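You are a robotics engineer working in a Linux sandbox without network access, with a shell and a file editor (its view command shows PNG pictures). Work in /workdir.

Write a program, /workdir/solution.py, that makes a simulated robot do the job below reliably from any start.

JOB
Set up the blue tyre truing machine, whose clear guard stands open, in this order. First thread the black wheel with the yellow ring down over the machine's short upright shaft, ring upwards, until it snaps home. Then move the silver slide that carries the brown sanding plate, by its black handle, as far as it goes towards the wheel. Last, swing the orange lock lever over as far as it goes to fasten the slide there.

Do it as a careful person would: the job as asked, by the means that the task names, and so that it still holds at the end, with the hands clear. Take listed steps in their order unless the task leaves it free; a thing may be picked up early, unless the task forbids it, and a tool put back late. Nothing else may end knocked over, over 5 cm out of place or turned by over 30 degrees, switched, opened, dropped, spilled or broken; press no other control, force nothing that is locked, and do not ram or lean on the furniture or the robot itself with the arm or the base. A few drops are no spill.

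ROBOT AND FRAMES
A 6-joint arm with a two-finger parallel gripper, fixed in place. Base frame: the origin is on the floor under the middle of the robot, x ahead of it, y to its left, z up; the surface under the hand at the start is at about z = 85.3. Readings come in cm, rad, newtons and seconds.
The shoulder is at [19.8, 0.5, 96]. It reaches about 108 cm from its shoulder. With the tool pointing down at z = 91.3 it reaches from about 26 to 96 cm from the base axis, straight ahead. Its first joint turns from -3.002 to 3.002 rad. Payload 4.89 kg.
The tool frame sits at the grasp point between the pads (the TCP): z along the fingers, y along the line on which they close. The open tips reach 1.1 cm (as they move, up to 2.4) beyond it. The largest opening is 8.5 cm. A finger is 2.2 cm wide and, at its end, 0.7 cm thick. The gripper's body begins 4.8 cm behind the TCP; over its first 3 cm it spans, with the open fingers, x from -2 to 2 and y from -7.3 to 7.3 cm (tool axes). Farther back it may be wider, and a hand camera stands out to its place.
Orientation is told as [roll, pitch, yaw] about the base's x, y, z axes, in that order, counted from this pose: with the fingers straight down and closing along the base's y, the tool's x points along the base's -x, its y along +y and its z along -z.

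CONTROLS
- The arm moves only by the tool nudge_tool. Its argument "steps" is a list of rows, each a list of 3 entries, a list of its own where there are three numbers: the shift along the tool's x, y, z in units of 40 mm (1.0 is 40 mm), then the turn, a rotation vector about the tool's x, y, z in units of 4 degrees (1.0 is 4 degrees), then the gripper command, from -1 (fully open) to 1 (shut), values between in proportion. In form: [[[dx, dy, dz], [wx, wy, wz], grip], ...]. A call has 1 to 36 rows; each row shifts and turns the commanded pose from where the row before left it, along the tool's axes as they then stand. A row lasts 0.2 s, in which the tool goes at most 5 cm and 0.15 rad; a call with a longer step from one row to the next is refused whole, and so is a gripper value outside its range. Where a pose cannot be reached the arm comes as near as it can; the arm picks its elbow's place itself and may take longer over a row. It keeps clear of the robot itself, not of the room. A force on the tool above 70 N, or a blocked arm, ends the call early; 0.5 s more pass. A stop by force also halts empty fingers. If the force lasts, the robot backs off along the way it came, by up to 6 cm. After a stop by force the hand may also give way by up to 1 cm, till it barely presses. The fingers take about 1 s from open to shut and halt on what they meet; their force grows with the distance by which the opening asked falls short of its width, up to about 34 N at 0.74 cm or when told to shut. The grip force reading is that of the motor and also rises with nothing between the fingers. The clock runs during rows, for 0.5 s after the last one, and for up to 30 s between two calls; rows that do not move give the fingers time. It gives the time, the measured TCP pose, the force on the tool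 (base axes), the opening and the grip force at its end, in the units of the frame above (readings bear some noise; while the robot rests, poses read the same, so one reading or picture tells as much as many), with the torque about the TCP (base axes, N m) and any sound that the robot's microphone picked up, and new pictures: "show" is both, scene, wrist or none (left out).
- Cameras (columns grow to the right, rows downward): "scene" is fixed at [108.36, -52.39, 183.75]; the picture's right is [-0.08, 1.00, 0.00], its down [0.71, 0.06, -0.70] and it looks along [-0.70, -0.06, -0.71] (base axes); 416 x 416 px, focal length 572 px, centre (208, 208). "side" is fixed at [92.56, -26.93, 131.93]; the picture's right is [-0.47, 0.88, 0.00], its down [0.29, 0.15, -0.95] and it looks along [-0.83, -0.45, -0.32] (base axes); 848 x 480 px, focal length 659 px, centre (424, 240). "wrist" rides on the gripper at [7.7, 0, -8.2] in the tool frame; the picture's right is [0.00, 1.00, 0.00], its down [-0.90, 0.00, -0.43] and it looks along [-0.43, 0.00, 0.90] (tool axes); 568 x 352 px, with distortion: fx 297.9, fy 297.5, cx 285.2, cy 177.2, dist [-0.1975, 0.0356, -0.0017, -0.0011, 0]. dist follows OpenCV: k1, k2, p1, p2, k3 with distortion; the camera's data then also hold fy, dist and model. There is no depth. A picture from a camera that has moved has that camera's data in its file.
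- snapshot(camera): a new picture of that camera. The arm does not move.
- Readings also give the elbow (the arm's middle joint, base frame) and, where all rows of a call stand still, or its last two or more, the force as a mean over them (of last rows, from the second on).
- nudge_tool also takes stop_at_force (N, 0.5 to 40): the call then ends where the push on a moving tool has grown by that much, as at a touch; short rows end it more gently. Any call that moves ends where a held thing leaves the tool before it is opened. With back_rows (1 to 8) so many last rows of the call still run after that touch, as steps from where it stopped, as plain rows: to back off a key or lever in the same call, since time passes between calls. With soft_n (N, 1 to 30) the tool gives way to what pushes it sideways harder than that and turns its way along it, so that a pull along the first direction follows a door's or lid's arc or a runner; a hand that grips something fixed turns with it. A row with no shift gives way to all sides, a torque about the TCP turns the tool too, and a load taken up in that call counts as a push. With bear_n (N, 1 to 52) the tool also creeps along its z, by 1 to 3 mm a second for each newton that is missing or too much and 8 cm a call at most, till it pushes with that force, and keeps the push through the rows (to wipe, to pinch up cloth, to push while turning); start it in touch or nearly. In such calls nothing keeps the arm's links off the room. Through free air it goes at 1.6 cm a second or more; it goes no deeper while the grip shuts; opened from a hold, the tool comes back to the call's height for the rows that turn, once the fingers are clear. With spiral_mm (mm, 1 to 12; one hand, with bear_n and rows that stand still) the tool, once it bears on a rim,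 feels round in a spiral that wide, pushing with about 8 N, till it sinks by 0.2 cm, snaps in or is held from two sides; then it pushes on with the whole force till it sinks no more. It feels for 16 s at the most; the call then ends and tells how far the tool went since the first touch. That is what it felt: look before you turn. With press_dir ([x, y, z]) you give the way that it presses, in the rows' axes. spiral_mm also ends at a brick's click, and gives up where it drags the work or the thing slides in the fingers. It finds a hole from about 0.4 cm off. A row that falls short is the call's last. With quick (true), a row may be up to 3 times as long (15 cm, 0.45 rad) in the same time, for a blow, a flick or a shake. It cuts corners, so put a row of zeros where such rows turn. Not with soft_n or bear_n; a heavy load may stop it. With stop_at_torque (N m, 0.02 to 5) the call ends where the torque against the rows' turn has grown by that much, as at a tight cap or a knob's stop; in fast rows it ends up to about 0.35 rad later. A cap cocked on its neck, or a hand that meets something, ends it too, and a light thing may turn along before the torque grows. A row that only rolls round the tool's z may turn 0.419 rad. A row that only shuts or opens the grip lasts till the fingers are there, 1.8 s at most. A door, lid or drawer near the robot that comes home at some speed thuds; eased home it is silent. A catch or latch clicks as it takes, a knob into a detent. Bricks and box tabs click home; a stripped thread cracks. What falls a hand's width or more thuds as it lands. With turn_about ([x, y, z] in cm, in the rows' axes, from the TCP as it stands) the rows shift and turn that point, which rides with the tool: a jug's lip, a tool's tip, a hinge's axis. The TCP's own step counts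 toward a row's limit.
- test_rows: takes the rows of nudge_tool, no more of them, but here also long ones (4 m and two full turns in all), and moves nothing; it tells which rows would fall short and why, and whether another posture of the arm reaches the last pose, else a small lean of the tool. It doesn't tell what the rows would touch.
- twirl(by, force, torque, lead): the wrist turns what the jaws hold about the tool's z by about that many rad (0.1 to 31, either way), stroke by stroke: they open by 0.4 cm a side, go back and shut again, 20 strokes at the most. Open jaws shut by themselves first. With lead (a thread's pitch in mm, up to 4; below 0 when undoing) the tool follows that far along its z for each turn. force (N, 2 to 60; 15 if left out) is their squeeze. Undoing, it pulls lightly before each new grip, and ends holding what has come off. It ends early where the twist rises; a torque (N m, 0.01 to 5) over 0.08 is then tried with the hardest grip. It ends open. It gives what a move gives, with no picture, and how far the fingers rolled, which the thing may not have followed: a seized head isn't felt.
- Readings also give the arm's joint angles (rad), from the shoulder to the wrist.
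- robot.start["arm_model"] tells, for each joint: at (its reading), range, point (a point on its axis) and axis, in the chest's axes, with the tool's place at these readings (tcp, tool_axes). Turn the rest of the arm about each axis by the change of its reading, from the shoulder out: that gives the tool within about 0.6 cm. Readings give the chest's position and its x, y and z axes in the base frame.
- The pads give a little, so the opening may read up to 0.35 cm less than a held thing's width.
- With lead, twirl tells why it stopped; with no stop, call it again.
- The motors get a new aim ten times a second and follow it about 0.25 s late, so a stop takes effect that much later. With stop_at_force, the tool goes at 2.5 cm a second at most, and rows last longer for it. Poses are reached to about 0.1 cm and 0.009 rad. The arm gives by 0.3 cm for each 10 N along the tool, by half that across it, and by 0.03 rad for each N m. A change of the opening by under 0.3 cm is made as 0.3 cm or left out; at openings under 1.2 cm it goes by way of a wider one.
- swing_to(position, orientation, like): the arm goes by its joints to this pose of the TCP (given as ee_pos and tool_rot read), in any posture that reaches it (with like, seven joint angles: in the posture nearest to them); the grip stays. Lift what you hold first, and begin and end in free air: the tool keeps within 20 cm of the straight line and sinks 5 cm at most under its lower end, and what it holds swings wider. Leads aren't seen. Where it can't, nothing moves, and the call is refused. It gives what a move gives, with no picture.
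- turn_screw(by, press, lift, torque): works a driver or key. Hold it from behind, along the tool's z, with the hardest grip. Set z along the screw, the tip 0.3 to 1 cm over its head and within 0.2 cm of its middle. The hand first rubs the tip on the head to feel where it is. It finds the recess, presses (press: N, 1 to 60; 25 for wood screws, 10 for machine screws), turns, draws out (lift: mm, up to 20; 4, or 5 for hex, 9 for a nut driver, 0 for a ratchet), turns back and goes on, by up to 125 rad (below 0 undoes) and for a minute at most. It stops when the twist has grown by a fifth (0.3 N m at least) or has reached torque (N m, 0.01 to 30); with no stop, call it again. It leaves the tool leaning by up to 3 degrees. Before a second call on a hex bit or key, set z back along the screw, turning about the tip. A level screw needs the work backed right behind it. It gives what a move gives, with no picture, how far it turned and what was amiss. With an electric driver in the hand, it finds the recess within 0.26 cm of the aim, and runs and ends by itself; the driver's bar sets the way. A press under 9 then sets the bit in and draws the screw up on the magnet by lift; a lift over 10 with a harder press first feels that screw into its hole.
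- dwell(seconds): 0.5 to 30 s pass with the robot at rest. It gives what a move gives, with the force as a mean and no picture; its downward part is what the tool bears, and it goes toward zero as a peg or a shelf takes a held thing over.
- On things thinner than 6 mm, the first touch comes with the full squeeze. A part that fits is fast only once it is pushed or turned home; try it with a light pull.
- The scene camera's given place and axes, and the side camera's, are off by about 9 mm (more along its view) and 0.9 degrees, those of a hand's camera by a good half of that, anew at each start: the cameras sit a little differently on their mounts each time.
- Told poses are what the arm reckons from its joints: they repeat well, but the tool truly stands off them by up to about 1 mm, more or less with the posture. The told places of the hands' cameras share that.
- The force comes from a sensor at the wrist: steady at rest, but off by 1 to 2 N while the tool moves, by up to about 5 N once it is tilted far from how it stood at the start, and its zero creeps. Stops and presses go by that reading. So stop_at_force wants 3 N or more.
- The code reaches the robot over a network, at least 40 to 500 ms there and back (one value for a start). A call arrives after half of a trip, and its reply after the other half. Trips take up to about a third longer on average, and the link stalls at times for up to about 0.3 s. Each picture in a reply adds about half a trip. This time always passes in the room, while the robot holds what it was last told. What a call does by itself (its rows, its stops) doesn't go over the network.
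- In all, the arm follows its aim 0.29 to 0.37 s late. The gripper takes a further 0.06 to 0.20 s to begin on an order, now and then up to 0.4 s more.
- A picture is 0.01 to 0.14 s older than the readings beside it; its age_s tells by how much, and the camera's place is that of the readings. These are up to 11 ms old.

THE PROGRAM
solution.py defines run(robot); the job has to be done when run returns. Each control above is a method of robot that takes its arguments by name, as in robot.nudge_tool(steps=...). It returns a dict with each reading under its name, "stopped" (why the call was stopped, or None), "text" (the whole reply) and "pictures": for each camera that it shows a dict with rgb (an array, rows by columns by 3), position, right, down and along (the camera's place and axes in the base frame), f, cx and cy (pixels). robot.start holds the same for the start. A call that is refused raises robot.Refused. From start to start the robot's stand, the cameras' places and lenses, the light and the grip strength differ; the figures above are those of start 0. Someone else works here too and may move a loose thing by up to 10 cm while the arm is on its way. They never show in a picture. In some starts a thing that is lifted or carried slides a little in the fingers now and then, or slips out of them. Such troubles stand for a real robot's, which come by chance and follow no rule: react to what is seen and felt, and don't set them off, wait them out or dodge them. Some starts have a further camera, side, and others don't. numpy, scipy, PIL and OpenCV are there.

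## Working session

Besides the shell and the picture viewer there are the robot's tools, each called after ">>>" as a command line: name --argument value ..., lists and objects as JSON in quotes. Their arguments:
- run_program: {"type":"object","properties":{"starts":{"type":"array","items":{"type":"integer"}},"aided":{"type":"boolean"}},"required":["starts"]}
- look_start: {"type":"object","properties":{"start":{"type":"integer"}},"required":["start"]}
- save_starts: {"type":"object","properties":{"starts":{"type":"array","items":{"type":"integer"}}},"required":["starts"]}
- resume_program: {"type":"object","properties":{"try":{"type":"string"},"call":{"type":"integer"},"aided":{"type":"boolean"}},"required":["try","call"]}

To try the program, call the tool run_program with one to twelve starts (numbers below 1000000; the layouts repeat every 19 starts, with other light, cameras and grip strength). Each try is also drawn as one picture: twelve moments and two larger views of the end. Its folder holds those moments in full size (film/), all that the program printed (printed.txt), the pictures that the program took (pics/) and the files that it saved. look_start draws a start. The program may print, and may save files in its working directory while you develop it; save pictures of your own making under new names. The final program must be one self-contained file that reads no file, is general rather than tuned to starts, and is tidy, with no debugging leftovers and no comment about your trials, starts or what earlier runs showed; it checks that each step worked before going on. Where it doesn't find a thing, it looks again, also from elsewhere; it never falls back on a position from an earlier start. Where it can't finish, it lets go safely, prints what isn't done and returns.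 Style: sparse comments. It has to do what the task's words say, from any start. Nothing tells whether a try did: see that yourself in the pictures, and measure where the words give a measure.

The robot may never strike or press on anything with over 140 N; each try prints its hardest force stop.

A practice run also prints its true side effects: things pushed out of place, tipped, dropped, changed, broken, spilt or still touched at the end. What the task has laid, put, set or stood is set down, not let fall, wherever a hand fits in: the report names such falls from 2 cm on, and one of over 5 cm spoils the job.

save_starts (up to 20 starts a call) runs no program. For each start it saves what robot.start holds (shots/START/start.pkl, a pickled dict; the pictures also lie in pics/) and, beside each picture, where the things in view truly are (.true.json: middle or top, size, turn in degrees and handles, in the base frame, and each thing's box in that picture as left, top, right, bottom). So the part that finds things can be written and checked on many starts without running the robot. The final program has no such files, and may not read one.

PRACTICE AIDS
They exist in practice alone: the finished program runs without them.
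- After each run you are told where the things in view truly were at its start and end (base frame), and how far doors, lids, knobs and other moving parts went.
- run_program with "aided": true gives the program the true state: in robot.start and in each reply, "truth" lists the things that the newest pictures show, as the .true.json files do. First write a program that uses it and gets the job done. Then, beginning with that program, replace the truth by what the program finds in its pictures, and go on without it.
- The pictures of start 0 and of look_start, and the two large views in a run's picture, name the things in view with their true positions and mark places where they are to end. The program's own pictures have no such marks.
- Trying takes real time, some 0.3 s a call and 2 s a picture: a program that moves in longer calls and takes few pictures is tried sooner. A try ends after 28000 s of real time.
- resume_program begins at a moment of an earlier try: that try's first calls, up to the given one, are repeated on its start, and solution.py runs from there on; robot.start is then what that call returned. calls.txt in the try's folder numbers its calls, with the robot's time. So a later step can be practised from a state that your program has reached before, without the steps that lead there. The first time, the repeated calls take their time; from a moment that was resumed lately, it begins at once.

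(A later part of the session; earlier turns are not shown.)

```bash
cd /workdir; ls; ls dev; wc -l dev/p*.py; cat dev/mk.sh; cat dev/p1_head.py dev/p2_view.py
```

```text
__pycache__
dev
pics
runs
shots
solution.py
start0
base.py
cal007.pkl
collect.py
dbg.py
e1.py
geo.py
he003.npy
k1.py
k2.py
k3.py
k4.py
k5.py
k6.py
k7.py
lib.py
m1.py
m2.py
m3.py
mk.sh
mont.py
p1_head.py
p2_view.py
p3_coarse.py
p4_wheel.py
p5_arm.py
p6_job.py
rep.py
show.py
sol_v1.py
t1.py
t2.py
t3.py
t4.py
u1.py
   64 dev/p1_head.py
   83 dev/p2_view.py
  133 dev/p3_coarse.py
   77 dev/p4_wheel.py
  151 dev/p5_arm.py
  208 dev/p6_job.py
  716 total
#!/bin/bash
cd /workdir/dev
if [ "$1" = final ]; then cat p[1-9]_*.py > ../solution.py; else cat p[1-9]_*.py dbg.py > ../solution.py; fi
python3 -m py_compile ../solution.py && wc -l ../solution.py
"""Set up the tyre truer: wheel onto the shaft, slide up to the wheel, lock lever over.

Lengths are in cm. The machine's frame has its origin in the middle of the top face,
x along the slide towards the shaft, y towards the display and z up.
"""
import cv2
import numpy as np
from scipy.ndimage import gaussian_filter1d, map_coordinates
from scipy.optimize import least_squares
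from scipy.spatial.transform import Rotation

UP = np.array([0.0, 0.0, 1.0])
BENCH_GUESS = 85.3

BOX_HEIGHT = 6.5
SHAFT = np.array([4.5, -2.0, 0.0])
SHAFT_TOP = 3.0
SEATED_TOP = 5.7
HANDLE = np.array([-6.0, -2.0, 0.0])
SLIDE_TRAVEL = 2.6
PIVOT = np.array([-4.2, 0.2, 0.0])
LEVER_HEIGHT = 2.55
LEVER_FREE, LEVER_LOCKED = np.radians(160), np.radians(90)

WHEEL_RADIUS, WHEEL_HEIGHT, RING_RADIUS = 2.15, 3.6, 1.88
WHEEL_OPENING = 5.8
CROSSING = 14.0


class GiveUp(Exception):
    """The job cannot be carried on."""


def unit(v):
    return v / np.linalg.norm(v, axis=-1, keepdims=True)


def turn(vector):
    return cv2.Rodrigues(np.array(vector, float))[0]


def rotvec(matrix):
    return Rotation.from_matrix(matrix).as_rotvec()


def heading(angle):
    angle = np.asarray(angle, float)
    return np.stack([np.cos(angle), np.sin(angle), np.zeros_like(angle)], -1)


def bearing(v):
    return np.arctan2(v[1], v[0])


def wrap(angle):
    return (angle + np.pi) % (2 * np.pi) - np.pi


def tool_down(side, lean=0.0):
    """Fingers down, camera on that side; a positive lean tips the hand's top to that side."""
    x = heading(side)
    return np.column_stack([x, np.cross(-UP, x), -UP]) @ turn([0, -lean, 0])


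# ---------------------------------------------------------------- pictures

class View:
    """A colour-balanced picture with its camera; mount corrects the camera's told pose."""

    def __init__(self, picture, mount=np.zeros(6)):
        rgb = picture["rgb"].astype(np.float32)
        flat = rgb[::3, ::3].reshape(-1, 3)
        top, low = flat.max(1), flat.min(1)
        grey = flat[(top - low < 0.2 * top) & (top > 50) & (top < 245)]
        if len(grey) > 200:
            rgb /= np.median(grey / grey.mean(1, keepdims=True), axis=0)
        self.rgb = rgb
        self.r, self.g, self.b = cv2.split(rgb)
        axes = np.column_stack([picture["right"], picture["down"], picture["along"]])
        self.told_axes = Rotation.from_matrix(axes).as_matrix()
        self.told_eye = np.array(picture["position"], float)
        self.focal = np.array([picture["f"], picture.get("fy", picture["f"])])
        self.centre = np.array([picture["cx"], picture["cy"]])
        self.dist = np.array(picture.get("dist", np.zeros(5)), float)
        self.remount(mount)

    def remount(self, mount):
        self.eye = self.told_eye + self.told_axes @ mount[:3]
        self.axes = self.told_axes @ turn(mount[3:])

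    def project(self, points):
        q = (points - self.eye) @ self.axes
        depth = np.maximum(q[..., 2], 1e-3)
        x, y = q[..., 0] / depth, q[..., 1] / depth
        k1, k2, p1, p2, k3 = self.dist
        rr = np.minimum(x * x + y * y, 3.0)
        radial = 1 + rr * (k1 + rr * (k2 + rr * k3))
        xd = x * radial + 2 * p1 * x * y + p2 * (rr + 2 * x * x)
        yd = y * radial + p1 * (rr + 2 * y * y) + 2 * p2 * x * y
        return np.stack([xd, yd], -1) * self.focal + self.centre

    def inside(self, pixels, margin=2):
        size = np.array(self.r.shape[::-1])
        return ((pixels >= margin) & (pixels <= size - 1 - margin)).all(-1)

    def sample(self, image, points, outside=0.0):
        return self.read(image, self.project(points), outside)

    @staticmethod
    def read(image, pixels, outside=0.0):
        return map_coordinates(image, [pixels[..., 1], pixels[..., 0]], order=1, cval=outside)

    def blue(self):
        return np.clip(((self.b - self.r) / (self.b + self.r + 30) - 0.04) / 0.14, 0, 1)

    def yellow(self):
        warm = np.minimum(self.r, 1.1 * self.g)
        pure = np.clip((self.g / (self.r + 1) - 0.72) / 0.1, 0, 1)
        return pure * np.clip(((warm - self.b) / (warm + 40) - 0.08) / 0.2, 0, 1)

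    def orange(self):
        strong = np.clip(((self.r - self.b) / (self.r + 40) - 0.15) / 0.2, 0, 1)
        hue = (self.g - self.b) / (np.abs(self.r - self.b) + 1)
        return strong * np.clip((0.33 - np.abs(hue - 0.48)) / 0.1, 0, 1)

    def red(self):
        return np.clip(((self.r - np.maximum(self.g, self.b)) / (self.r + 40) - 0.15) / 0.2, 0, 1)

    def dark(self):
        level = np.percentile(self.b[::4, ::4], 70)
        return np.clip((0.45 - self.b / level) / 0.2, 0, 1)


def plane_grid(middle, reach, step):
    ticks = np.arange(-round(reach / step), round(reach / step) + 1) * step
    x, y = np.meshgrid(ticks, ticks)
    return np.stack([x, y, np.zeros_like(x)], -1) + middle


def correlate(image, kernel):
    return cv2.filter2D(image, -1, kernel.astype(np.float32), borderType=cv2.BORDER_CONSTANT)


def share(mask):
    return mask / max(mask.sum(), 1)
```

```bash
cd /workdir; cat dev/p3_coarse.py dev/p4_wheel.py
```

```text
# ---------------------------------------------------------------- finding the machine

class Machine:
    def __init__(self, origin, yaw):
        self.origin, self.yaw = np.array(origin, float), yaw
        self.axes = turn(UP * yaw)
        self.front = yaw + np.pi / 2
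        self.bench = self.origin[2] - BOX_HEIGHT

    def world(self, local):
        return np.asarray(local, float) @ self.axes.T + self.origin

    def local(self, world):
        return (world - self.origin) @ self.axes


def spot_machine(view, middle, reach, yaws=np.radians(np.arange(0, 360, 6))):
    """Best match of the top face's colour layout at the height of middle: (score, Machine)."""
    step = 0.5
    grid = plane_grid(middle, reach, step)
    painted = correlate(view.sample(view.blue(), grid), share(np.ones((25, 25)))) > 0.3
    if not painted.any():
        return 0.0, None
    x0, y0, width, height = cv2.boundingRect(cv2.dilate(painted.astype(np.uint8), np.ones((41, 41))))
    grid = grid[y0:y0 + height, x0:x0 + width]
    blue, dark = view.sample(view.blue(), grid), view.sample(view.dark(), grid)
    lever = cv2.dilate(view.sample(view.orange(), grid + UP * LEVER_HEIGHT), np.ones((3, 3)))
    switch = cv2.dilate(view.sample(view.red(), grid + UP), np.ones((3, 3)))
    best = (0.0, None)
    for yaw in yaws:
        x, y, _ = np.moveaxis(plane_grid(np.zeros(3), 16, step) @ turn(UP * yaw), -1, 0)

        def patch(cx, cy, half_x, half_y):
            return (np.abs(x - cx) < half_x) & (np.abs(y - cy) < half_y)

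        top, display = patch(0, 0, 11, 8), patch(-4, 5.2, 4.8, 1.6)
        paint = top & ~display & ~patch(-5, -4, 6.5, 5)
        border = patch(0, 0, 13, 10) & ~top
        score = (correlate(blue, 0.7 * share(paint) - 0.6 * share(display) - 0.4 * share(border))
                 + 0.5 * correlate(dark, share(display) - share(paint))
                 + 0.35 * correlate(lever, share(patch(-6.3, 1.0, 1.2, 0.5)))
                 + 0.25 * correlate(switch, share(patch(8, 6, 0.6, 0.6))))
        peak = np.unravel_index(np.argmax(score), score.shape)
        if score[peak] > best[0]:
            best = (float(score[peak]), Machine(grid[peak], yaw))
    return best


def outline():
    """Edges of the blue paint: points, normals towards the paint, and which are the box's rim."""
    points, normals, rim = [], [], []

    def rectangle(cx, cy, half_x, half_y, z, box=False, corner=0.35):
        for side in np.radians([0, 90, 180, 270]):
            out, along = heading(side), heading(side + np.pi / 2)
            half = np.array([half_x, half_y, 0])
            length = abs(along) @ half - corner
            for t in np.linspace(-length, length, int(length / (0.35 if box else 0.2)) + 2):
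                points.append([cx, cy, z] + out * (abs(out) @ half) + along * t)
                normals.append(-out if box else out)
                rim.append(box)

    rectangle(0.03, 0.02, 10.96, 7.97, -0.15, box=True, corner=0.8)
    rectangle(-3.98, 5.2, 4.82, 1.63, 0.07)
    rectangle(8.0, 5.5, 1.0, 1.3, 0.15)
    for out in heading(np.linspace(0, 2 * np.pi, 30, endpoint=False)):
        points.append(SHAFT + 0.45 * UP + 1.44 * out)
        normals.append(out)
        rim.append(False)
    return np.array(points), np.array(normals), np.array(rim)


OUTLINE = outline()


def find_edges(view, image, points, normals, width):
    """Steepest rise of image along each normal: pixels, pixel normals and steepness."""
    at = view.project(points)
    along = unit(view.project(points + 0.02 * np.cross(normals, UP)) - at + 1e-9)
    across = along[:, ::-1] * [1, -1]
    outward = view.project(points + 0.02 * normals) - at
    across *= np.where((across * outward).sum(1) < 0, -1, 1)[:, None]
    ticks = np.arange(-width - 2, width + 2.1, 0.5)
    line = at[:, None] + ticks[:, None] * across[:, None]
    profile = np.mean([view.read(image, line + k * along[:, None]) for k in (-1.5, 0, 1.5)], 0)
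    slope = gaussian_filter1d(profile, 2.0, axis=1, order=1)
    peak = np.argmax(slope[:, 3:-3], axis=1) + 3
    left, top, right = (slope[np.arange(len(at)), peak + k] for k in (-1, 0, 1))
    shift = 0.25 * (left - right) / np.minimum(left - 2 * top + right, -1e-6)
    sound = view.inside(at, width + 3) & (top >= left) & (top >= right)
    return at + (ticks[peak] + shift)[:, None] * across, across, np.where(sound, top, 0)


def fit_machine(views, machine, mount=None, widths=(9, 5, 3)):
    """Fit the outline to the views, and the camera's mount too where one is given.

    Returns the machine, the mount and for each view the share of edges that agree.
    """
    state = np.r_[machine.origin, machine.yaw, [] if mount is None else mount]
    points, normals, rim = OUTLINE

    def apply(x):
        if mount is not None:
            for view in views:
                view.remount(x[4:])
        return Machine(x[:3], x[3])

    for width in widths:
        machine, found = apply(state), []
        for view in views:
            facing = ((machine.local(view.eye) - points) * normals).sum(1)
            use = (~rim | (facing > 0.5)) & view.inside(view.project(machine.world(points)), 12)
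            at, across, steep = find_edges(view, view.b - view.r, machine.world(points[use]),
                                           normals[use] @ machine.axes.T, width)
            keep = steep > 2.0
            found.append((points[use][keep], at[keep], across[keep], max(use.sum(), 60)))
        if min(len(f[0]) for f in found) < 20:
            return machine, mount, np.zeros(len(views))

        def misses(x):
            trial = apply(x)
            return [((view.project(trial.world(p)) - at) * across).sum(1)
                    for view, (p, at, across, _) in zip(views, found)]

        def residuals(x):
            prior = x[4:] / np.repeat([1.5, 0.03], 3) if mount is not None else []
            return np.concatenate(misses(x) + [prior])

        state = least_squares(residuals, state, loss="cauchy", f_scale=width / 5, x_scale="jac").x
    agree = [np.sum(np.abs(miss) < 1.2) / f[3] for miss, f in zip(misses(state), found)]
    return apply(state), state[4:], np.array(agree)


# ---------------------------------------------------------------- finding the wheel

def spot_ring(view, middle, reach):
    """Best match of a level yellow ring at the height of middle: (score, centre)."""
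    step = 0.2
    grid = plane_grid(middle, reach, step)
    yellow = view.sample(view.yellow(), grid)
    x, y, _ = np.moveaxis(plane_grid(np.zeros(3), 3.4, step), -1, 0)
    radius = np.hypot(x, y)
    band = np.abs(radius - RING_RADIUS) < 0.15
    sector = np.floor(np.arctan2(y, x) / (np.pi / 4)) % 8
    wide = cv2.dilate(yellow, np.ones((3, 3)))
    arcs = np.sort([correlate(wide, share(band & (sector == k))) for k in range(8)], axis=0)
    clutter = correlate(yellow, share(radius < 1.2) + share((radius > 2.7) & (radius < 3.4)))
    score = 0.8 * arcs[1:5].mean(0) + 0.2 * correlate(yellow, share(band)) - 1.5 * clutter
    peak = np.unravel_index(np.argmax(score), score.shape)
    return float(score[peak]), grid[peak]


def circle(centre, axis, radius, count=72):
    a = unit(np.cross(axis, np.eye(3)[np.argmin(np.abs(axis))]))
    angles = np.linspace(0, 2 * np.pi, count, endpoint=False)[:, None]
    return centre + radius * (np.cos(angles) * a + np.sin(angles) * np.cross(axis, a))


class Wheel:
    """top is the middle of the yellow ring; axis points out of that face."""

    def __init__(self, top, axis, seen=0.0):
        self.top, self.axis, self.seen = top, axis, seen
        self.middle = top - axis * WHEEL_HEIGHT / 2
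        self.foot = top - axis * WHEEL_HEIGHT
        self.tilt = np.arccos(np.clip(axis[2], -1, 1))


def fit_ring(views, top, axis=UP, level=False, slack=1.5):
    """Lay the ring on the yellow pixels around top. A level ring keeps its height and axis."""
    data = []
    for view in views:
        yellow = view.yellow()
        rows, columns = np.nonzero(yellow > 0.5)
        pixels = np.column_stack([columns, rows]).astype(float)
        scale = view.focal[0] / np.linalg.norm(top - view.eye)
        pixels = pixels[np.linalg.norm(pixels - view.project(top), axis=1)
                        < (RING_RADIUS + slack) * scale]
        if len(pixels) > 25:
            data.append((view, yellow, pixels[::len(pixels) // 500 + 1], scale))
    if not data:
        return Wheel(top, axis)
    across = np.linalg.svd(axis[None])[2][1:]

    def pose(x):
        if level:
            return top + np.r_[x, 0], axis
        return top + x[:3], turn(x[3:] @ across) @ axis

    def misses(x):
        out = []
        for view, _, pixels, scale in data:
            ring = view.project(circle(*pose(x), RING_RADIUS, 120))
            normal = unit(np.roll(ring, 1, 0) - np.roll(ring, -1, 0) + 1e-9)[:, ::-1] * [1, -1]
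            gaps = pixels[:, None] - ring
            nearest = np.argmin((gaps ** 2).sum(-1), axis=1)
            gap, normal = gaps[np.arange(len(pixels)), nearest], normal[nearest]
            off = (gap * normal).sum(1)
            beyond = np.sqrt(np.maximum((gap ** 2).sum(1) - off ** 2 - 9, 0))
            out.append(np.sign(off) * np.hypot(off, beyond) / scale)
        return np.concatenate(out)

    state = np.zeros(2 if level else 5)
    for spread in (0.6, 0.2):
        state = least_squares(misses, state, loss="cauchy", f_scale=spread, max_nfev=40).x
    ring = circle(*pose(state), RING_RADIUS)
    seen = max(np.mean(view.sample(yellow, ring) > 0.3) for view, yellow, _, _ in data)
    return Wheel(*pose(state), seen * np.mean(np.abs(misses(state)) < 0.3))
```

```bash
cd /workdir; cat dev/p5_arm.py dev/p6_job.py
```

```text
# ---------------------------------------------------------------- the arm

class Kinematics:
    def __init__(self, start):
        model = start["arm_model"]
        chest, axes = np.array(start["chest position"]), np.array(start["chest axes"])
        self.zero = np.array(model["at"])
        self.points = np.array(model["point"]) @ axes + chest
        self.axes = np.array(model["axis"]) @ axes
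        self.tcp = np.array(model["tcp"]) @ axes + chest
        self.tool = Rotation.from_matrix((np.array(model["tool_axes"]) @ axes).T).as_matrix()
        self.limits = np.array(model["range"])
        self.base = self.points[0]

    def forward(self, joints):
        rot, shift, points, axes = np.eye(3), np.zeros(3), [], []
        for point, axis, angle in zip(self.points, self.axes, joints - self.zero):
            points.append(rot @ point + shift)
            axes.append(rot @ axis)
            step = turn(axis * angle)
            shift, rot = shift + rot @ (point - step @ point), rot @ step
        p, axes = rot @ self.tcp + shift, np.array(axes)
        return p, rot @ self.tool, np.hstack([np.cross(axes, p - points), 30 * axes]).T

    def solve(self, p, rot):
        """Joint angles in the usual elbow-up posture, or None where the pose is out of reach."""
        first = bearing(p - self.base) - 0.2
        joints = np.array([first, 0.4, 0, 1.2, 1.6, np.pi / 2, first - bearing(-rot[:, 0])])
        for _ in range(40):
            now, now_rot, jacobian = self.forward(joints)
            error = np.r_[p - now, 30 * rotvec(rot @ now_rot.T)]
            if np.linalg.norm(error) < 0.02:
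                joints[6] = wrap(joints[6])
                return joints if abs(joints[6]) < self.limits[6, 1] - 0.1 else None
            step = jacobian.T @ np.linalg.solve(jacobian @ jacobian.T + np.eye(6), error)
            joints += step / max(1, np.abs(step).max() / 0.3)
            joints[3] = max(joints[3], 0.22)
        return None


class Arm:
    """Moves in the base frame; aim is the commanded pose, from which the rows count."""

    def __init__(self, robot):
        self.robot, self.kinematics = robot, Kinematics(robot.start)
        self.grip, self.sounds = -1.0, []
        self.note(robot.start)
        self.forget_aim()

    def note(self, reply):
        self.reply = reply
        self.p = np.array(reply["ee_pos"], float)
        self.rot = Rotation.from_euler("xyz", reply["tool_rot"]).as_matrix() @ np.diag([-1, 1, -1])
        self.joints = np.array(reply["joint angles"], float)
        self.force = np.array(reply.get("mean force", reply["contact_force"]), float)
        self.width = reply["gripper_width"]
        self.stopped = reply["stopped"]
        self.sounds += [line for line in reply["text"].splitlines() if line.startswith("heard")]

    def forget_aim(self):
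        self.aim, self.aim_rot = self.p.copy(), self.rot.copy()

    def reaches(self, p, rot):
        return self.kinematics.solve(p, rot) is not None

    def still(self, count):
        return [[[0, 0, 0], [0, 0, 0], self.grip]] * count

    def follow(self, poses, rest=0, **options):
        """Run through the poses, one a row. True where nothing stopped the arm."""
        rows = []
        for p, rot in poses:
            rows.append([(self.aim_rot.T @ (p - self.aim) / 4).tolist(),
                         (np.degrees(rotvec(self.aim_rot.T @ rot)) / 4).tolist(), self.grip])
            self.aim, self.aim_rot = p, rot
        rows += self.still(rest)
        for first in range(0, len(rows), 36):
            self.note(self.robot.nudge_tool(steps=rows[first:first + 36], show="none", **options))
            if self.stopped:
                break
        astray = (np.linalg.norm(self.p - self.aim) > 0.35
                  or np.linalg.norm(rotvec(self.rot.T @ self.aim_rot)) > 0.04)
        if self.stopped or "bear_n" in options or (astray and np.linalg.norm(self.force) < 4):
            self.forget_aim()
        return not self.stopped

    def line(self, p, rot, step):
        change = self.aim_rot.T @ rot
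        twist = np.arctan2(change[1, 0] - change[0, 1], change[0, 0] + change[1, 1])
        swing = rotvec(change @ turn(-twist * UP))
        goal = self.kinematics.solve(p, rot)
        if goal is not None:
            twist += 2 * np.pi * round((goal[6] - self.joints[6] - twist) / (2 * np.pi))
        count = max(np.linalg.norm(p - self.aim) / step, np.hypot(np.linalg.norm(swing), twist) / 0.13)
        ramp = np.linspace(0, 1, int(count) + 2)[1:]
        return [(self.aim + s * (p - self.aim), self.aim_rot @ turn(s * swing) @ turn(s * twist * UP))
                for s in ramp]

    def move(self, p, rot=None, step=3.0, rest=1, **options):
        rot = self.aim_rot if rot is None else rot
        return self.follow(self.line(np.array(p, float), rot, step), rest, **options)

    def settle(self, p, rot=None):
        """Move, and take out what the arm has missed."""
        rot = self.aim_rot if rot is None else rot
        self.move(p, rot)
        for _ in range(2):
            if np.abs(p - self.p).max() < 0.07:
                break
            self.move(self.aim + 0.7 * (p - self.p), rot)

    def open_to(self, width):
        self.grip = float(np.clip(1 - 2 * width / 8.5, -1, 1))
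        self.follow([], rest=3)

    def swing(self, joints):
        p, rot, _ = self.kinematics.forward(joints)
        angles = Rotation.from_matrix(rot @ np.diag([-1, 1, -1])).as_euler("xyz")
        self.note(self.robot.swing_to(position=p.tolist(), orientation=angles.tolist(),
                                      like=joints.tolist()))
        self.forget_aim()

    def within_reach(self, p, rot):
        """The nearest place to p, on the way to the arm's base, that the tool can take."""
        inward = -heading(bearing(p - self.kinematics.base))
        for distance in np.arange(0, 40, 0.5):
            if self.reaches(p + distance * inward, rot):
                return p + distance * inward
        raise GiveUp("a place is out of reach")

    def travel(self, p, rot, height):
        """Go to p, or as near as the arm reaches, crossing at that height at least."""
        if self.p[2] < height - 0.5:
            self.move(self.within_reach(np.r_[self.aim[:2], height], self.aim_rot), rest=0)
        if p[2] < height - 0.5:
            self.move(self.within_reach(np.r_[p[:2], height], rot), rot, rest=0)
        return self.move(self.within_reach(p, rot), rot, rest=2)

    def unfold(self):
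        """Bring an arm that is bent over backwards round its mast and into the usual posture."""
        if self.joints[1] > -0.8:
            return
        begin, clear = self.joints.copy(), self.joints.copy()
        clear[[0, 6]] = 0.3
        self.follow([self.kinematics.forward(joints)[:2] for joints in np.linspace(begin, clear, 30)])
        for joints in np.linspace(clear, [0.3, 0, 0, 1.2, 1.2, np.pi / 2, 0.3], 4)[1:]:
            if self.stopped:
                raise GiveUp("the arm was stopped while it unfolded")
            self.swing(joints)


# ---------------------------------------------------------------- the job

class Job:
    def __init__(self, robot):
        self.robot, self.arm = robot, Arm(robot)
        self.mount, self.machine, self.wheel_place = np.zeros(6), None, None
        self.fixed_cameras = [name for name in robot.start["pictures"] if name != "wrist"]
        self.fixed_views = [View(robot.start["pictures"][name]) for name in self.fixed_cameras]

    def look(self):
        return View(self.robot.snapshot(camera="wrist")["pictures"]["wrist"], self.mount)

    def over_machine(self, local, side=0.0, lean=0.0):
        machine = self.machine
        self.arm.travel(machine.world(local), tool_down(machine.front + side, lean),
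                        machine.origin[2] + min(local[2], CROSSING))

    def refit(self, view):
        machine, _, agree = fit_machine([view], self.machine)
        if agree[0] > 0.45:
            self.machine = machine
        return agree[0] > 0.45

    def find_machine(self):
        self.arm.unfold()
        spotted = [spot_machine(view, UP * (BENCH_GUESS + BOX_HEIGHT), 110) for view in self.fixed_views]
        for score, guess in sorted(spotted, key=lambda s: -s[0]):
            if score > 0.8 and self.measure_machine(guess):
                return
        raise GiveUp("the machine was not found")

    def measure_machine(self, guess):
        """Fit the machine and the hand camera's mount to views from several sides."""
        self.machine = guess
        self.over_machine([0, 4, 24])
        views = [self.look()]
        score, spotted = spot_machine(views[0], guess.origin, 25)
        if score < 1.0:
            return False
        self.machine = fit_machine(views, spotted)[0]
        for local, side, lean in (([-4, 2, 16], 70, 20), ([0, 4, 15], 0, 22),
                                  ([3, 3, 16], -75, 0), ([1, 1, 15], 0, 0)):
            self.over_machine(local, np.radians(side), np.radians(lean))
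            views.append(self.look())
        machine, mount, agree = fit_machine(views, self.machine, self.mount, (18, 10, 5, 3))
        if np.median(agree) < 0.5:
            return False
        self.machine, self.mount = machine, mount
        return True

    def standing_wheel(self, view, near, reach):
        score, top = spot_ring(view, np.r_[near[:2], self.machine.bench + WHEEL_HEIGHT], reach)
        if score < 0.5:
            return None
        wheel = fit_ring([view], top, level=True)
        return wheel if wheel.seen > 0.6 else None

    def find_wheel(self):
        machine, arm = self.machine, self.arm
        level = np.r_[machine.origin[:2], machine.bench + WHEEL_HEIGHT]
        places = [] if self.wheel_place is None else [self.wheel_place]
        places += [top for score, top in sorted((spot_ring(view, level, 60) for view in self.fixed_views),
                                                key=lambda s: -s[0]) if score > 0.4]
        for place in places:
            arm.travel(np.r_[place[:2], level[2] + 18], tool_down(machine.front), machine.origin[2] + CROSSING)
            wheel = self.standing_wheel(self.look(), place, 25)
            if wheel:
                return wheel
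        raise GiveUp("the wheel was not found")

    def grasp_pose(self, wheel):
        for lean in np.radians(np.arange(0, 41, 5)):
            side = self.machine.front if lean == 0 else bearing(self.arm.kinematics.base - wheel.top)
            rot = tool_down(side, lean)
            p = wheel.top - 0.5 * UP
            if self.arm.reaches(p - 5 * rot[:, 2], rot):
                return p, rot
        raise GiveUp("the wheel is out of reach")

    def pick(self, wheel):
        arm = self.arm
        arm.open_to(WHEEL_OPENING)
        for _ in range(3):
            self.wheel_place = wheel.top
            p, rot = self.grasp_pose(wheel)
            arm.travel(p - 5 * rot[:, 2], rot, arm.p[2])
            planned, wheel = wheel, self.standing_wheel(self.look(), wheel.top, 14)
            if wheel is None:
                return False
            if np.linalg.norm(wheel.top - planned.top) < 1.0:
                break
        else:
            return False
        p = p + wheel.top - planned.top
        arm.settle(p - 3.2 * rot[:, 2])
        if not arm.move(arm.aim + 3.2 * rot[:, 2], step=0.4, stop_at_force=6):
            return False
        arm.open_to(0)
        return abs(arm.width - 2 * WHEEL_RADIUS) < 0.4

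    def held_wheel(self):
        arm, view = self.arm, self.look()
        self.refit(view)
        if arm.width < 3.0:
            return None
        wheel = fit_ring([view], arm.p + arm.rot @ self.in_hand[0], arm.rot @ self.in_hand[1])
        if wheel.seen < 0.5:
            return None
        self.in_hand = (wheel.top - arm.p) @ arm.rot, wheel.axis @ arm.rot
        return wheel

    def bring(self, wheel, height):
        """Stand the held wheel upright, its foot at that height over the shaft's root."""
        arm = self.arm
        lean = np.arctan2(self.in_hand[1][0], -self.in_hand[1][2])
        rot = tool_down(self.machine.front, -lean if abs(lean) > 0.035 else 0)
        foot = self.machine.world(SHAFT + height * UP)
        return foot - rot @ arm.rot.T @ (wheel.foot - arm.p), rot

    def thread(self):
        arm = self.arm
        self.in_hand = (0.5 * UP) @ arm.rot, UP @ arm.rot
        wheel = self.held_wheel()
        if wheel is None:
            return False
        p, rot = self.bring(wheel, 7.0)
        arm.move(arm.aim - 4 * arm.rot[:, 2], step=1.5, rest=0)
        arm.travel(p, rot, p[2])
        for height in (SHAFT_TOP + 0.5, SHAFT_TOP + 0.5, SHAFT_TOP + 0.5, None):
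            wheel = self.held_wheel()
            if wheel is None:
                return False
            p, rot = self.bring(wheel, SHAFT_TOP + 0.5)
            if np.linalg.norm((p - arm.p)[:2]) < 0.08 and abs(p[2] - arm.p[2]) < 0.3 or height is None:
                break
            arm.settle(p, rot)
        foot = self.machine.local(wheel.foot)[2] - arm.p[2]
        arm.move(arm.aim - 2.2 * UP, step=0.15, stop_at_force=5)
        down = (-UP @ arm.rot).tolist()
        if foot + arm.p[2] > 2.55:
            arm.follow([], rest=4, bear_n=12, spiral_mm=4, press_dir=down)
        arm.sounds.clear()
        for force in (25, 35):
            arm.follow([], rest=10, bear_n=force, press_dir=down)
            if any("snap" in sound or "click" in sound for sound in arm.sounds):
                break
        arm.open_to(5.5)
        arm.forget_aim()
        arm.move(arm.aim + 6 * UP, step=1.5)
        return True

    def fit_wheel(self):
        for _ in range(5):
            if self.pick(self.find_wheel()) and self.thread():
                return
            self.arm.open_to(WHEEL_OPENING)
        raise GiveUp("the wheel did not go onto the shaft")

    def push_slide(self):
        arm = self.arm
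        self.over_machine(HANDLE + 11 * UP)
        arm.open_to(3.0)
        self.refit(self.look())
        machine = self.machine
        forward = machine.axes[:, 0]
        arm.settle(machine.world(HANDLE + [0.1, 0, 8.5]), tool_down(machine.front))
        arm.move(arm.aim - 2.9 * UP, step=0.4, stop_at_force=6)
        arm.open_to(0)
        arm.move(arm.aim + 2.1 * forward, step=0.3, stop_at_force=12)
        for _ in range(14):
            arm.move(arm.aim + 0.08 * forward, rest=2)
            if -arm.force @ forward > 9:
                break
        arm.open_to(2.8)
        arm.forget_aim()
        arm.move(arm.aim + 5.4 * UP, step=1.5)

    def swing_lever(self):
        arm = self.arm

        def fork(angle, height=4.2):
            return (self.machine.world(PIVOT + 3.0 * heading(angle) + height * UP),
                    tool_down(self.machine.yaw + angle))

        self.refit(self.look())
        arm.move(*fork(LEVER_FREE, 11))
        arm.open_to(2.2)
        arm.settle(*fork(LEVER_FREE, 8))
        arm.move(arm.aim - 3.8 * UP, step=0.4, stop_at_force=6)
        arm.open_to(1.3)
        arm.follow([fork(a) for a in np.linspace(LEVER_FREE, LEVER_LOCKED, 15)], stop_at_force=12)
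        for angle in LEVER_LOCKED - np.radians(np.arange(2, 20, 2)):
            arm.move(*fork(angle), rest=2)
            if arm.force @ arm.rot[:, 1] ** 1 > 7 or -arm.force @ arm.rot[:, 1] > 7:
                break
        arm.open_to(2.6)
        arm.forget_aim()
        arm.move(arm.aim + 7 * UP, step=1.5)


def run(robot):
    job = Job(robot)
    job.find_machine()
    job.fit_wheel()
    job.push_slide()
    job.swing_lever()
    job.over_machine([0, 1, 15])
    job.look()
```

```bash
cd /workdir; cat dev/dbg.py dev/e1.py dev/lib.py dev/rep.py dev/mont.py; ls runs runs/018_start0 runs/018_start0/pics
```

```text
import functools as _ft
np.set_printoptions(precision=2, suppress=True, linewidth=200)
_LOG = open("log.txt", "w")
def _log(*a):
    print(*a, file=_LOG, flush=True)
def _fmt(x):
    if isinstance(x, Wheel): return f"W(top {x.top} ax {x.axis} seen {x.seen:.2f})"
    if isinstance(x, Machine): return f"M({x.origin} {np.degrees(wrap(x.yaw)):.1f})"
    if isinstance(x, (View, Job, Arm)): return ""
    if isinstance(x, np.ndarray) and x.ndim == 2 and x.shape == (3, 3): return f"R(side {np.degrees(bearing(x[:,0])):.0f} lean {np.degrees(np.arcsin(np.clip(-x[2,0],-1,1))):.0f})"
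    if isinstance(x, np.ndarray) and x.size > 30: return "arr"
    if isinstance(x, (tuple, list)): return "(" + " ".join(_fmt(y) for y in x[:8]) + ")"
    if isinstance(x, float): return f"{x:.2f}"
    return str(x)[:100]
_depth = [0]
def _wrap(f, name):
    @_ft.wraps(f)
    def g(*a, **k):
        _log("  " * _depth[0] + ">", name, _fmt(a)); _depth[0] += 1
        try: r = f(*a, **k)
        finally: _depth[0] -= 1
        if r is not None: _log("  " * _depth[0] + "<", name, _fmt(r))
        return r
    return g
for _n, _f in list(vars(Job).items()):
    if callable(_f) and not _n.startswith("_") and _n not in ("look", "over_machine") and not isinstance(_f, staticmethod): setattr(Job, _n, _wrap(_f, _n))
for _n in ("fit_machine", "spot_machine", "spot_ring", "fit_ring"):
    def _mk(f, n):
        def g(*a, **k):
            r = f(*a, **k); _log("  " * _depth[0] + "=", n, _fmt(r)); return r
        return g
    globals()[_n] = _mk(globals()[_n], _n)
class _Robot:
    def __init__(s, r): s.r, s.start, s.Refused, s.n = r, r.start, r.Refused, 0
    def __getattr__(s, name):
        def call(**k):
            r = getattr(s.r, name)(**k); s.n += 1
            t = [(x["centre"], x.get("tilt")) for x in r.get("truth", []) if "yellow" in x["name"]]
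            opts = {a: b for a, b in k.items() if a not in ("steps", "show", "press_dir")}
            extra = [l for l in r["text"].splitlines() if l.startswith("heard") or "spiral" in l or "short" in l]
            if "ee_pos" in r:
                _log("  " * _depth[0] + f"#{s.n} {r['time_s']}", len(k.get("steps", [])), opts or "", r["ee_pos"], "F", r.get("mean force", r["contact_force"]), "w", r["gripper_width"], r["stopped"] or "", extra or "", t or "")
                if r["stopped"] and "force" not in r["stopped"] or (extra and "snap" not in extra[0]): print(f"#{s.n}", r["stopped"], extra)
            else: _log("  " * _depth[0] + f"#{s.n}", name, opts, t or "")
            return r
        return call
_run = run
def run(robot):
    _run(_Robot(robot))
import pickle
def run(robot):
    np.set_printoptions(precision=2,suppress=True,linewidth=200)
    job=Job(robot); arm=job.arm; job.find_machine(); m=job.machine
    def tr():
        r=robot.snapshot(camera='wrist')
        for t in r['truth']:
            if 'yellow' in t['name']: return t
    def look_at(target,side):
        inward=heading(bearing(arm.kinematics.base-target))
        for k in np.arange(0,1.5,0.1):
            back=unit(UP+0.25*heading(side)+k*inward)
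            rot=turn(unit(np.cross(UP,back))*np.arccos(back[2]))@tool_down(side)
            if arm.reaches(target+19*back,rot): break
        arm.travel(target+19*back,rot,m.origin[2]+12)
        return robot.snapshot(camera='wrist')
    n=[0]
    def survey(c):
        b=bearing(arm.kinematics.base-c)
        R=[look_at(c+1.5*UP,b+np.radians(a)) for a in ((-120,0,120) if arm.joints[6]>0 else (120,0,-120))]
        pickle.dump((R,job.mount,m.origin,m.yaw),open(f's_{n[0]}.pkl','wb')); n[0]+=1
        t=[t for r in R for t in r['truth'] if 'yellow' in t['name']][-1]; print(t); return np.array(t['centre'])
    def tip(c,side,L=np.radians(35)):
        r0,r1=tool_down(side,L),tool_down(side,-L)
        arm.open_to(5.8)
        print('reach',arm.reaches(c-7*r0[:,2],r0),arm.reaches(c-7*r1[:,2],r1))
        arm.travel(c-14*r0[:,2],r0,m.origin[2]+12); arm.settle(c-5*r0[:,2])
        arm.move(c-1.1*r0[:,2],step=.4,stop_at_force=6); arm.open_to(0); w=arm.width
        arm.move(arm.aim+1.8*UP); c=c+1.8*UP
        arm.move(c-1.1*r1[:,2],r1); arm.move(arm.aim-2.5*UP,step=.2,stop_at_force=3.5); print('w',w,arm.width,arm.p,arm.stopped is not None)
        arm.open_to(5.8); arm.move(arm.aim-12*r1[:,2],step=1.5)
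    w=job.find_wheel(); c=survey(w.middle)
    for i in range(4):
        tip(c,m.front+(np.pi if i>=2 else 0)); c=survey(c)
import pickle,glob,time,sys
from mont import mont
for _f in sorted(glob.glob('/workdir/dev/p[1-9]_*.py')): exec(compile(open(_f).read(),_f,'exec'))
np.set_printoptions(precision=2,suppress=True,linewidth=200)
def loadrun(run): return [(f.split('_')[-1][:-4],)+pickle.load(open(f,'rb')) for f in sorted(glob.glob(run+'/v_*.pkl'))]
def truth(r,name):
    for t in r.get('truth',[]):
        if name in t['name']: return t
TR={0:(24.72,-70.02),1:(31.79,-70.02),2:(28.26,-66.48)}
import sys,glob,re,ast
for run in sorted(glob.glob(f'/workdir/runs/{sys.argv[1]}_start*'),key=lambda r:int(r.split('start')[-1])):
    try: L=open(run+'/log.txt').read().splitlines()
    except Exception: print(run,'no log'); continue
    ev=[]
    for l in L:
        m=re.search(r'#(\d+) ',l)
        if 'heard' in l: ev.append('#'+m.group(1)+re.search(r"heard: [^']*",l).group(0)[6:])
        if 'spiral_mm' in l: ev.append('spiral')
    ws=[re.search(r'top (\[.*?\])',l).group(1) for l in L if '> pick' in l]
    print(run.split('/')[-1],'picks',ws,'held',sum('> held_wheel' in l for l in L),ev)
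import sys,cv2,numpy as np
def mont(ims,n,out,s=1):
    ims=[cv2.imread(i) if isinstance(i,str) else i for i in ims]
    if s!=1: ims=[cv2.resize(i,None,fx=s,fy=s,interpolation=cv2.INTER_CUBIC if s>1 else cv2.INTER_AREA) for i in ims]
    H=max(i.shape[0] for i in ims);W=max(i.shape[1] for i in ims)
    r=(len(ims)+n-1)//n
    M=np.zeros((H*r,W*n,3),np.uint8)
    for i,im in enumerate(ims): M[i//n*H:i//n*H+im.shape[0],i%n*W:i%n*W+im.shape[1]]=im
    cv2.imwrite(out,M)
if __name__=='__main__': mont(sys.argv[3:],int(sys.argv[1]),'/workdir/pics/z.png',float(sys.argv[2]))
runs:
002_start17
003_start0
004_start0
005_start0
007_start1
007_start11
007_start13
007_start15
007_start17
007_start2
007_start3
007_start4
007_start8
007_start9
008_start17
009_start17
010_start17
011_start17
012_start17
013_start17
014_start17
015_start0
015_start1
015_start17
016_start10
016_start11
016_start12
016_start13
016_start2
016_start3
016_start4
016_start5
016_start6
016_start7
016_start8
016_start9
017_start104729
017_start2024
017_start333333
017_start557
017_start654321
017_start71
017_start8128
017_start90210
018_start0

runs/018_start0:
calls.txt
film
film.png
pics
printed.txt
s_0.pkl
s_1.pkl
s_2.pkl
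solution.py

runs/018_start0/pics:
000_scene.json
000_scene.png
000_side.json
000_side.png
000_wrist.json
000_wrist.png
003_wrist.json
003_wrist.png
005_wrist.json
005_wrist.png
008_wrist.json
008_wrist.png
010_wrist.json
010_wrist.png
013_wrist.json
013_wrist.png
015_wrist.json
015_wrist.png
018_wrist.json
018_wrist.png
020_wrist.json
020_wrist.png
023_wrist.json
023_wrist.png
041_wrist.json
041_wrist.png
044_wrist.json
044_wrist.png
047_wrist.json
047_wrist.png
066_wrist.json
066_wrist.png
069_wrist.json
069_wrist.png
071_wrist.json
071_wrist.png
```

```bash
cd /workdir; cat runs/018_start0/printed.txt; tail -30 runs/018_start0/calls.txt | cut -c1-200; cd runs/018_start0/pics; python3 /workdir/dev/mont.py 3 0.9 018_wrist.png 020_wrist.png 023_wrist.png 041_wrist.png 044_wrist.png 047_wrist.png 066_wrist.png 069_wrist.png 071_wrist.png
```

```text
{'name': 'yellow-ringed rear wheel', 'centre': [50.9, -72.1, 87.1], 'size': [4.3, 4.3, 3.6], 'yaw': 145.0, 'tilt': 0, 'foot_top_z': [85.3, 88.9]}
reach True False
w 4.32 4.32 [ 50.36 -72.53  88.77] True
{'name': 'yellow-ringed rear wheel', 'centre': [50.2, -72.6, 87.5], 'size': [4.3, 4.3, 3.6], 'yaw': 135.0, 'tilt': 90, 'foot_top_z': [84.9, 90.0]}
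reach True False
w 4.29 4.29 [ 49.68 -72.96  89.06] True
Traceback (most recent call last):
  File "solution.py", line 750, in run
    tip(c,m.front+(np.pi if i>=2 else 0)); c=survey(c)
                                             ~~~~~~^^^
  File "solution.py", line 738, in survey
    t=[t for r in R for t in r['truth'] if 'yellow' in t['name']][-1]; print(t); return np.array(t['centre'])
      ~~~~~~~~~~~~~~~~~~~~~~~~~~~~~~~~~~~~~~~~~~~~~~~~~~~~~~~~~~~^^^^
IndexError: list index out of range
26 57.9 s nudge_tool
27 60.1 s nudge_tool
28 61.9 s nudge_tool
29 63.3 s nudge_tool
30 65.2 s nudge_tool
31 68.2 s nudge_tool
32 68.3 s snapshot
33 72.9 s nudge_tool
34 73.1 s snapshot
35 77.7 s nudge_tool
36 77.9 s snapshot
37 79.3 s nudge_tool
38 85.5 s nudge_tool
39 87.0 s nudge_tool
40 88.6 s nudge_tool
41 89.9 s nudge_tool
42 92.9 s nudge_tool
43 94.7 s nudge_tool
44 95.8 s nudge_tool
45 98.8 s nudge_tool
46 101.0 s nudge_tool
47 102.8 s nudge_tool
48 104.2 s nudge_tool
49 106.1 s nudge_tool
50 109.1 s nudge_tool
51 109.2 s snapshot
52 113.9 s nudge_tool
53 114.0 s snapshot
54 118.7 s nudge_tool
55 118.8 s snapshot
```

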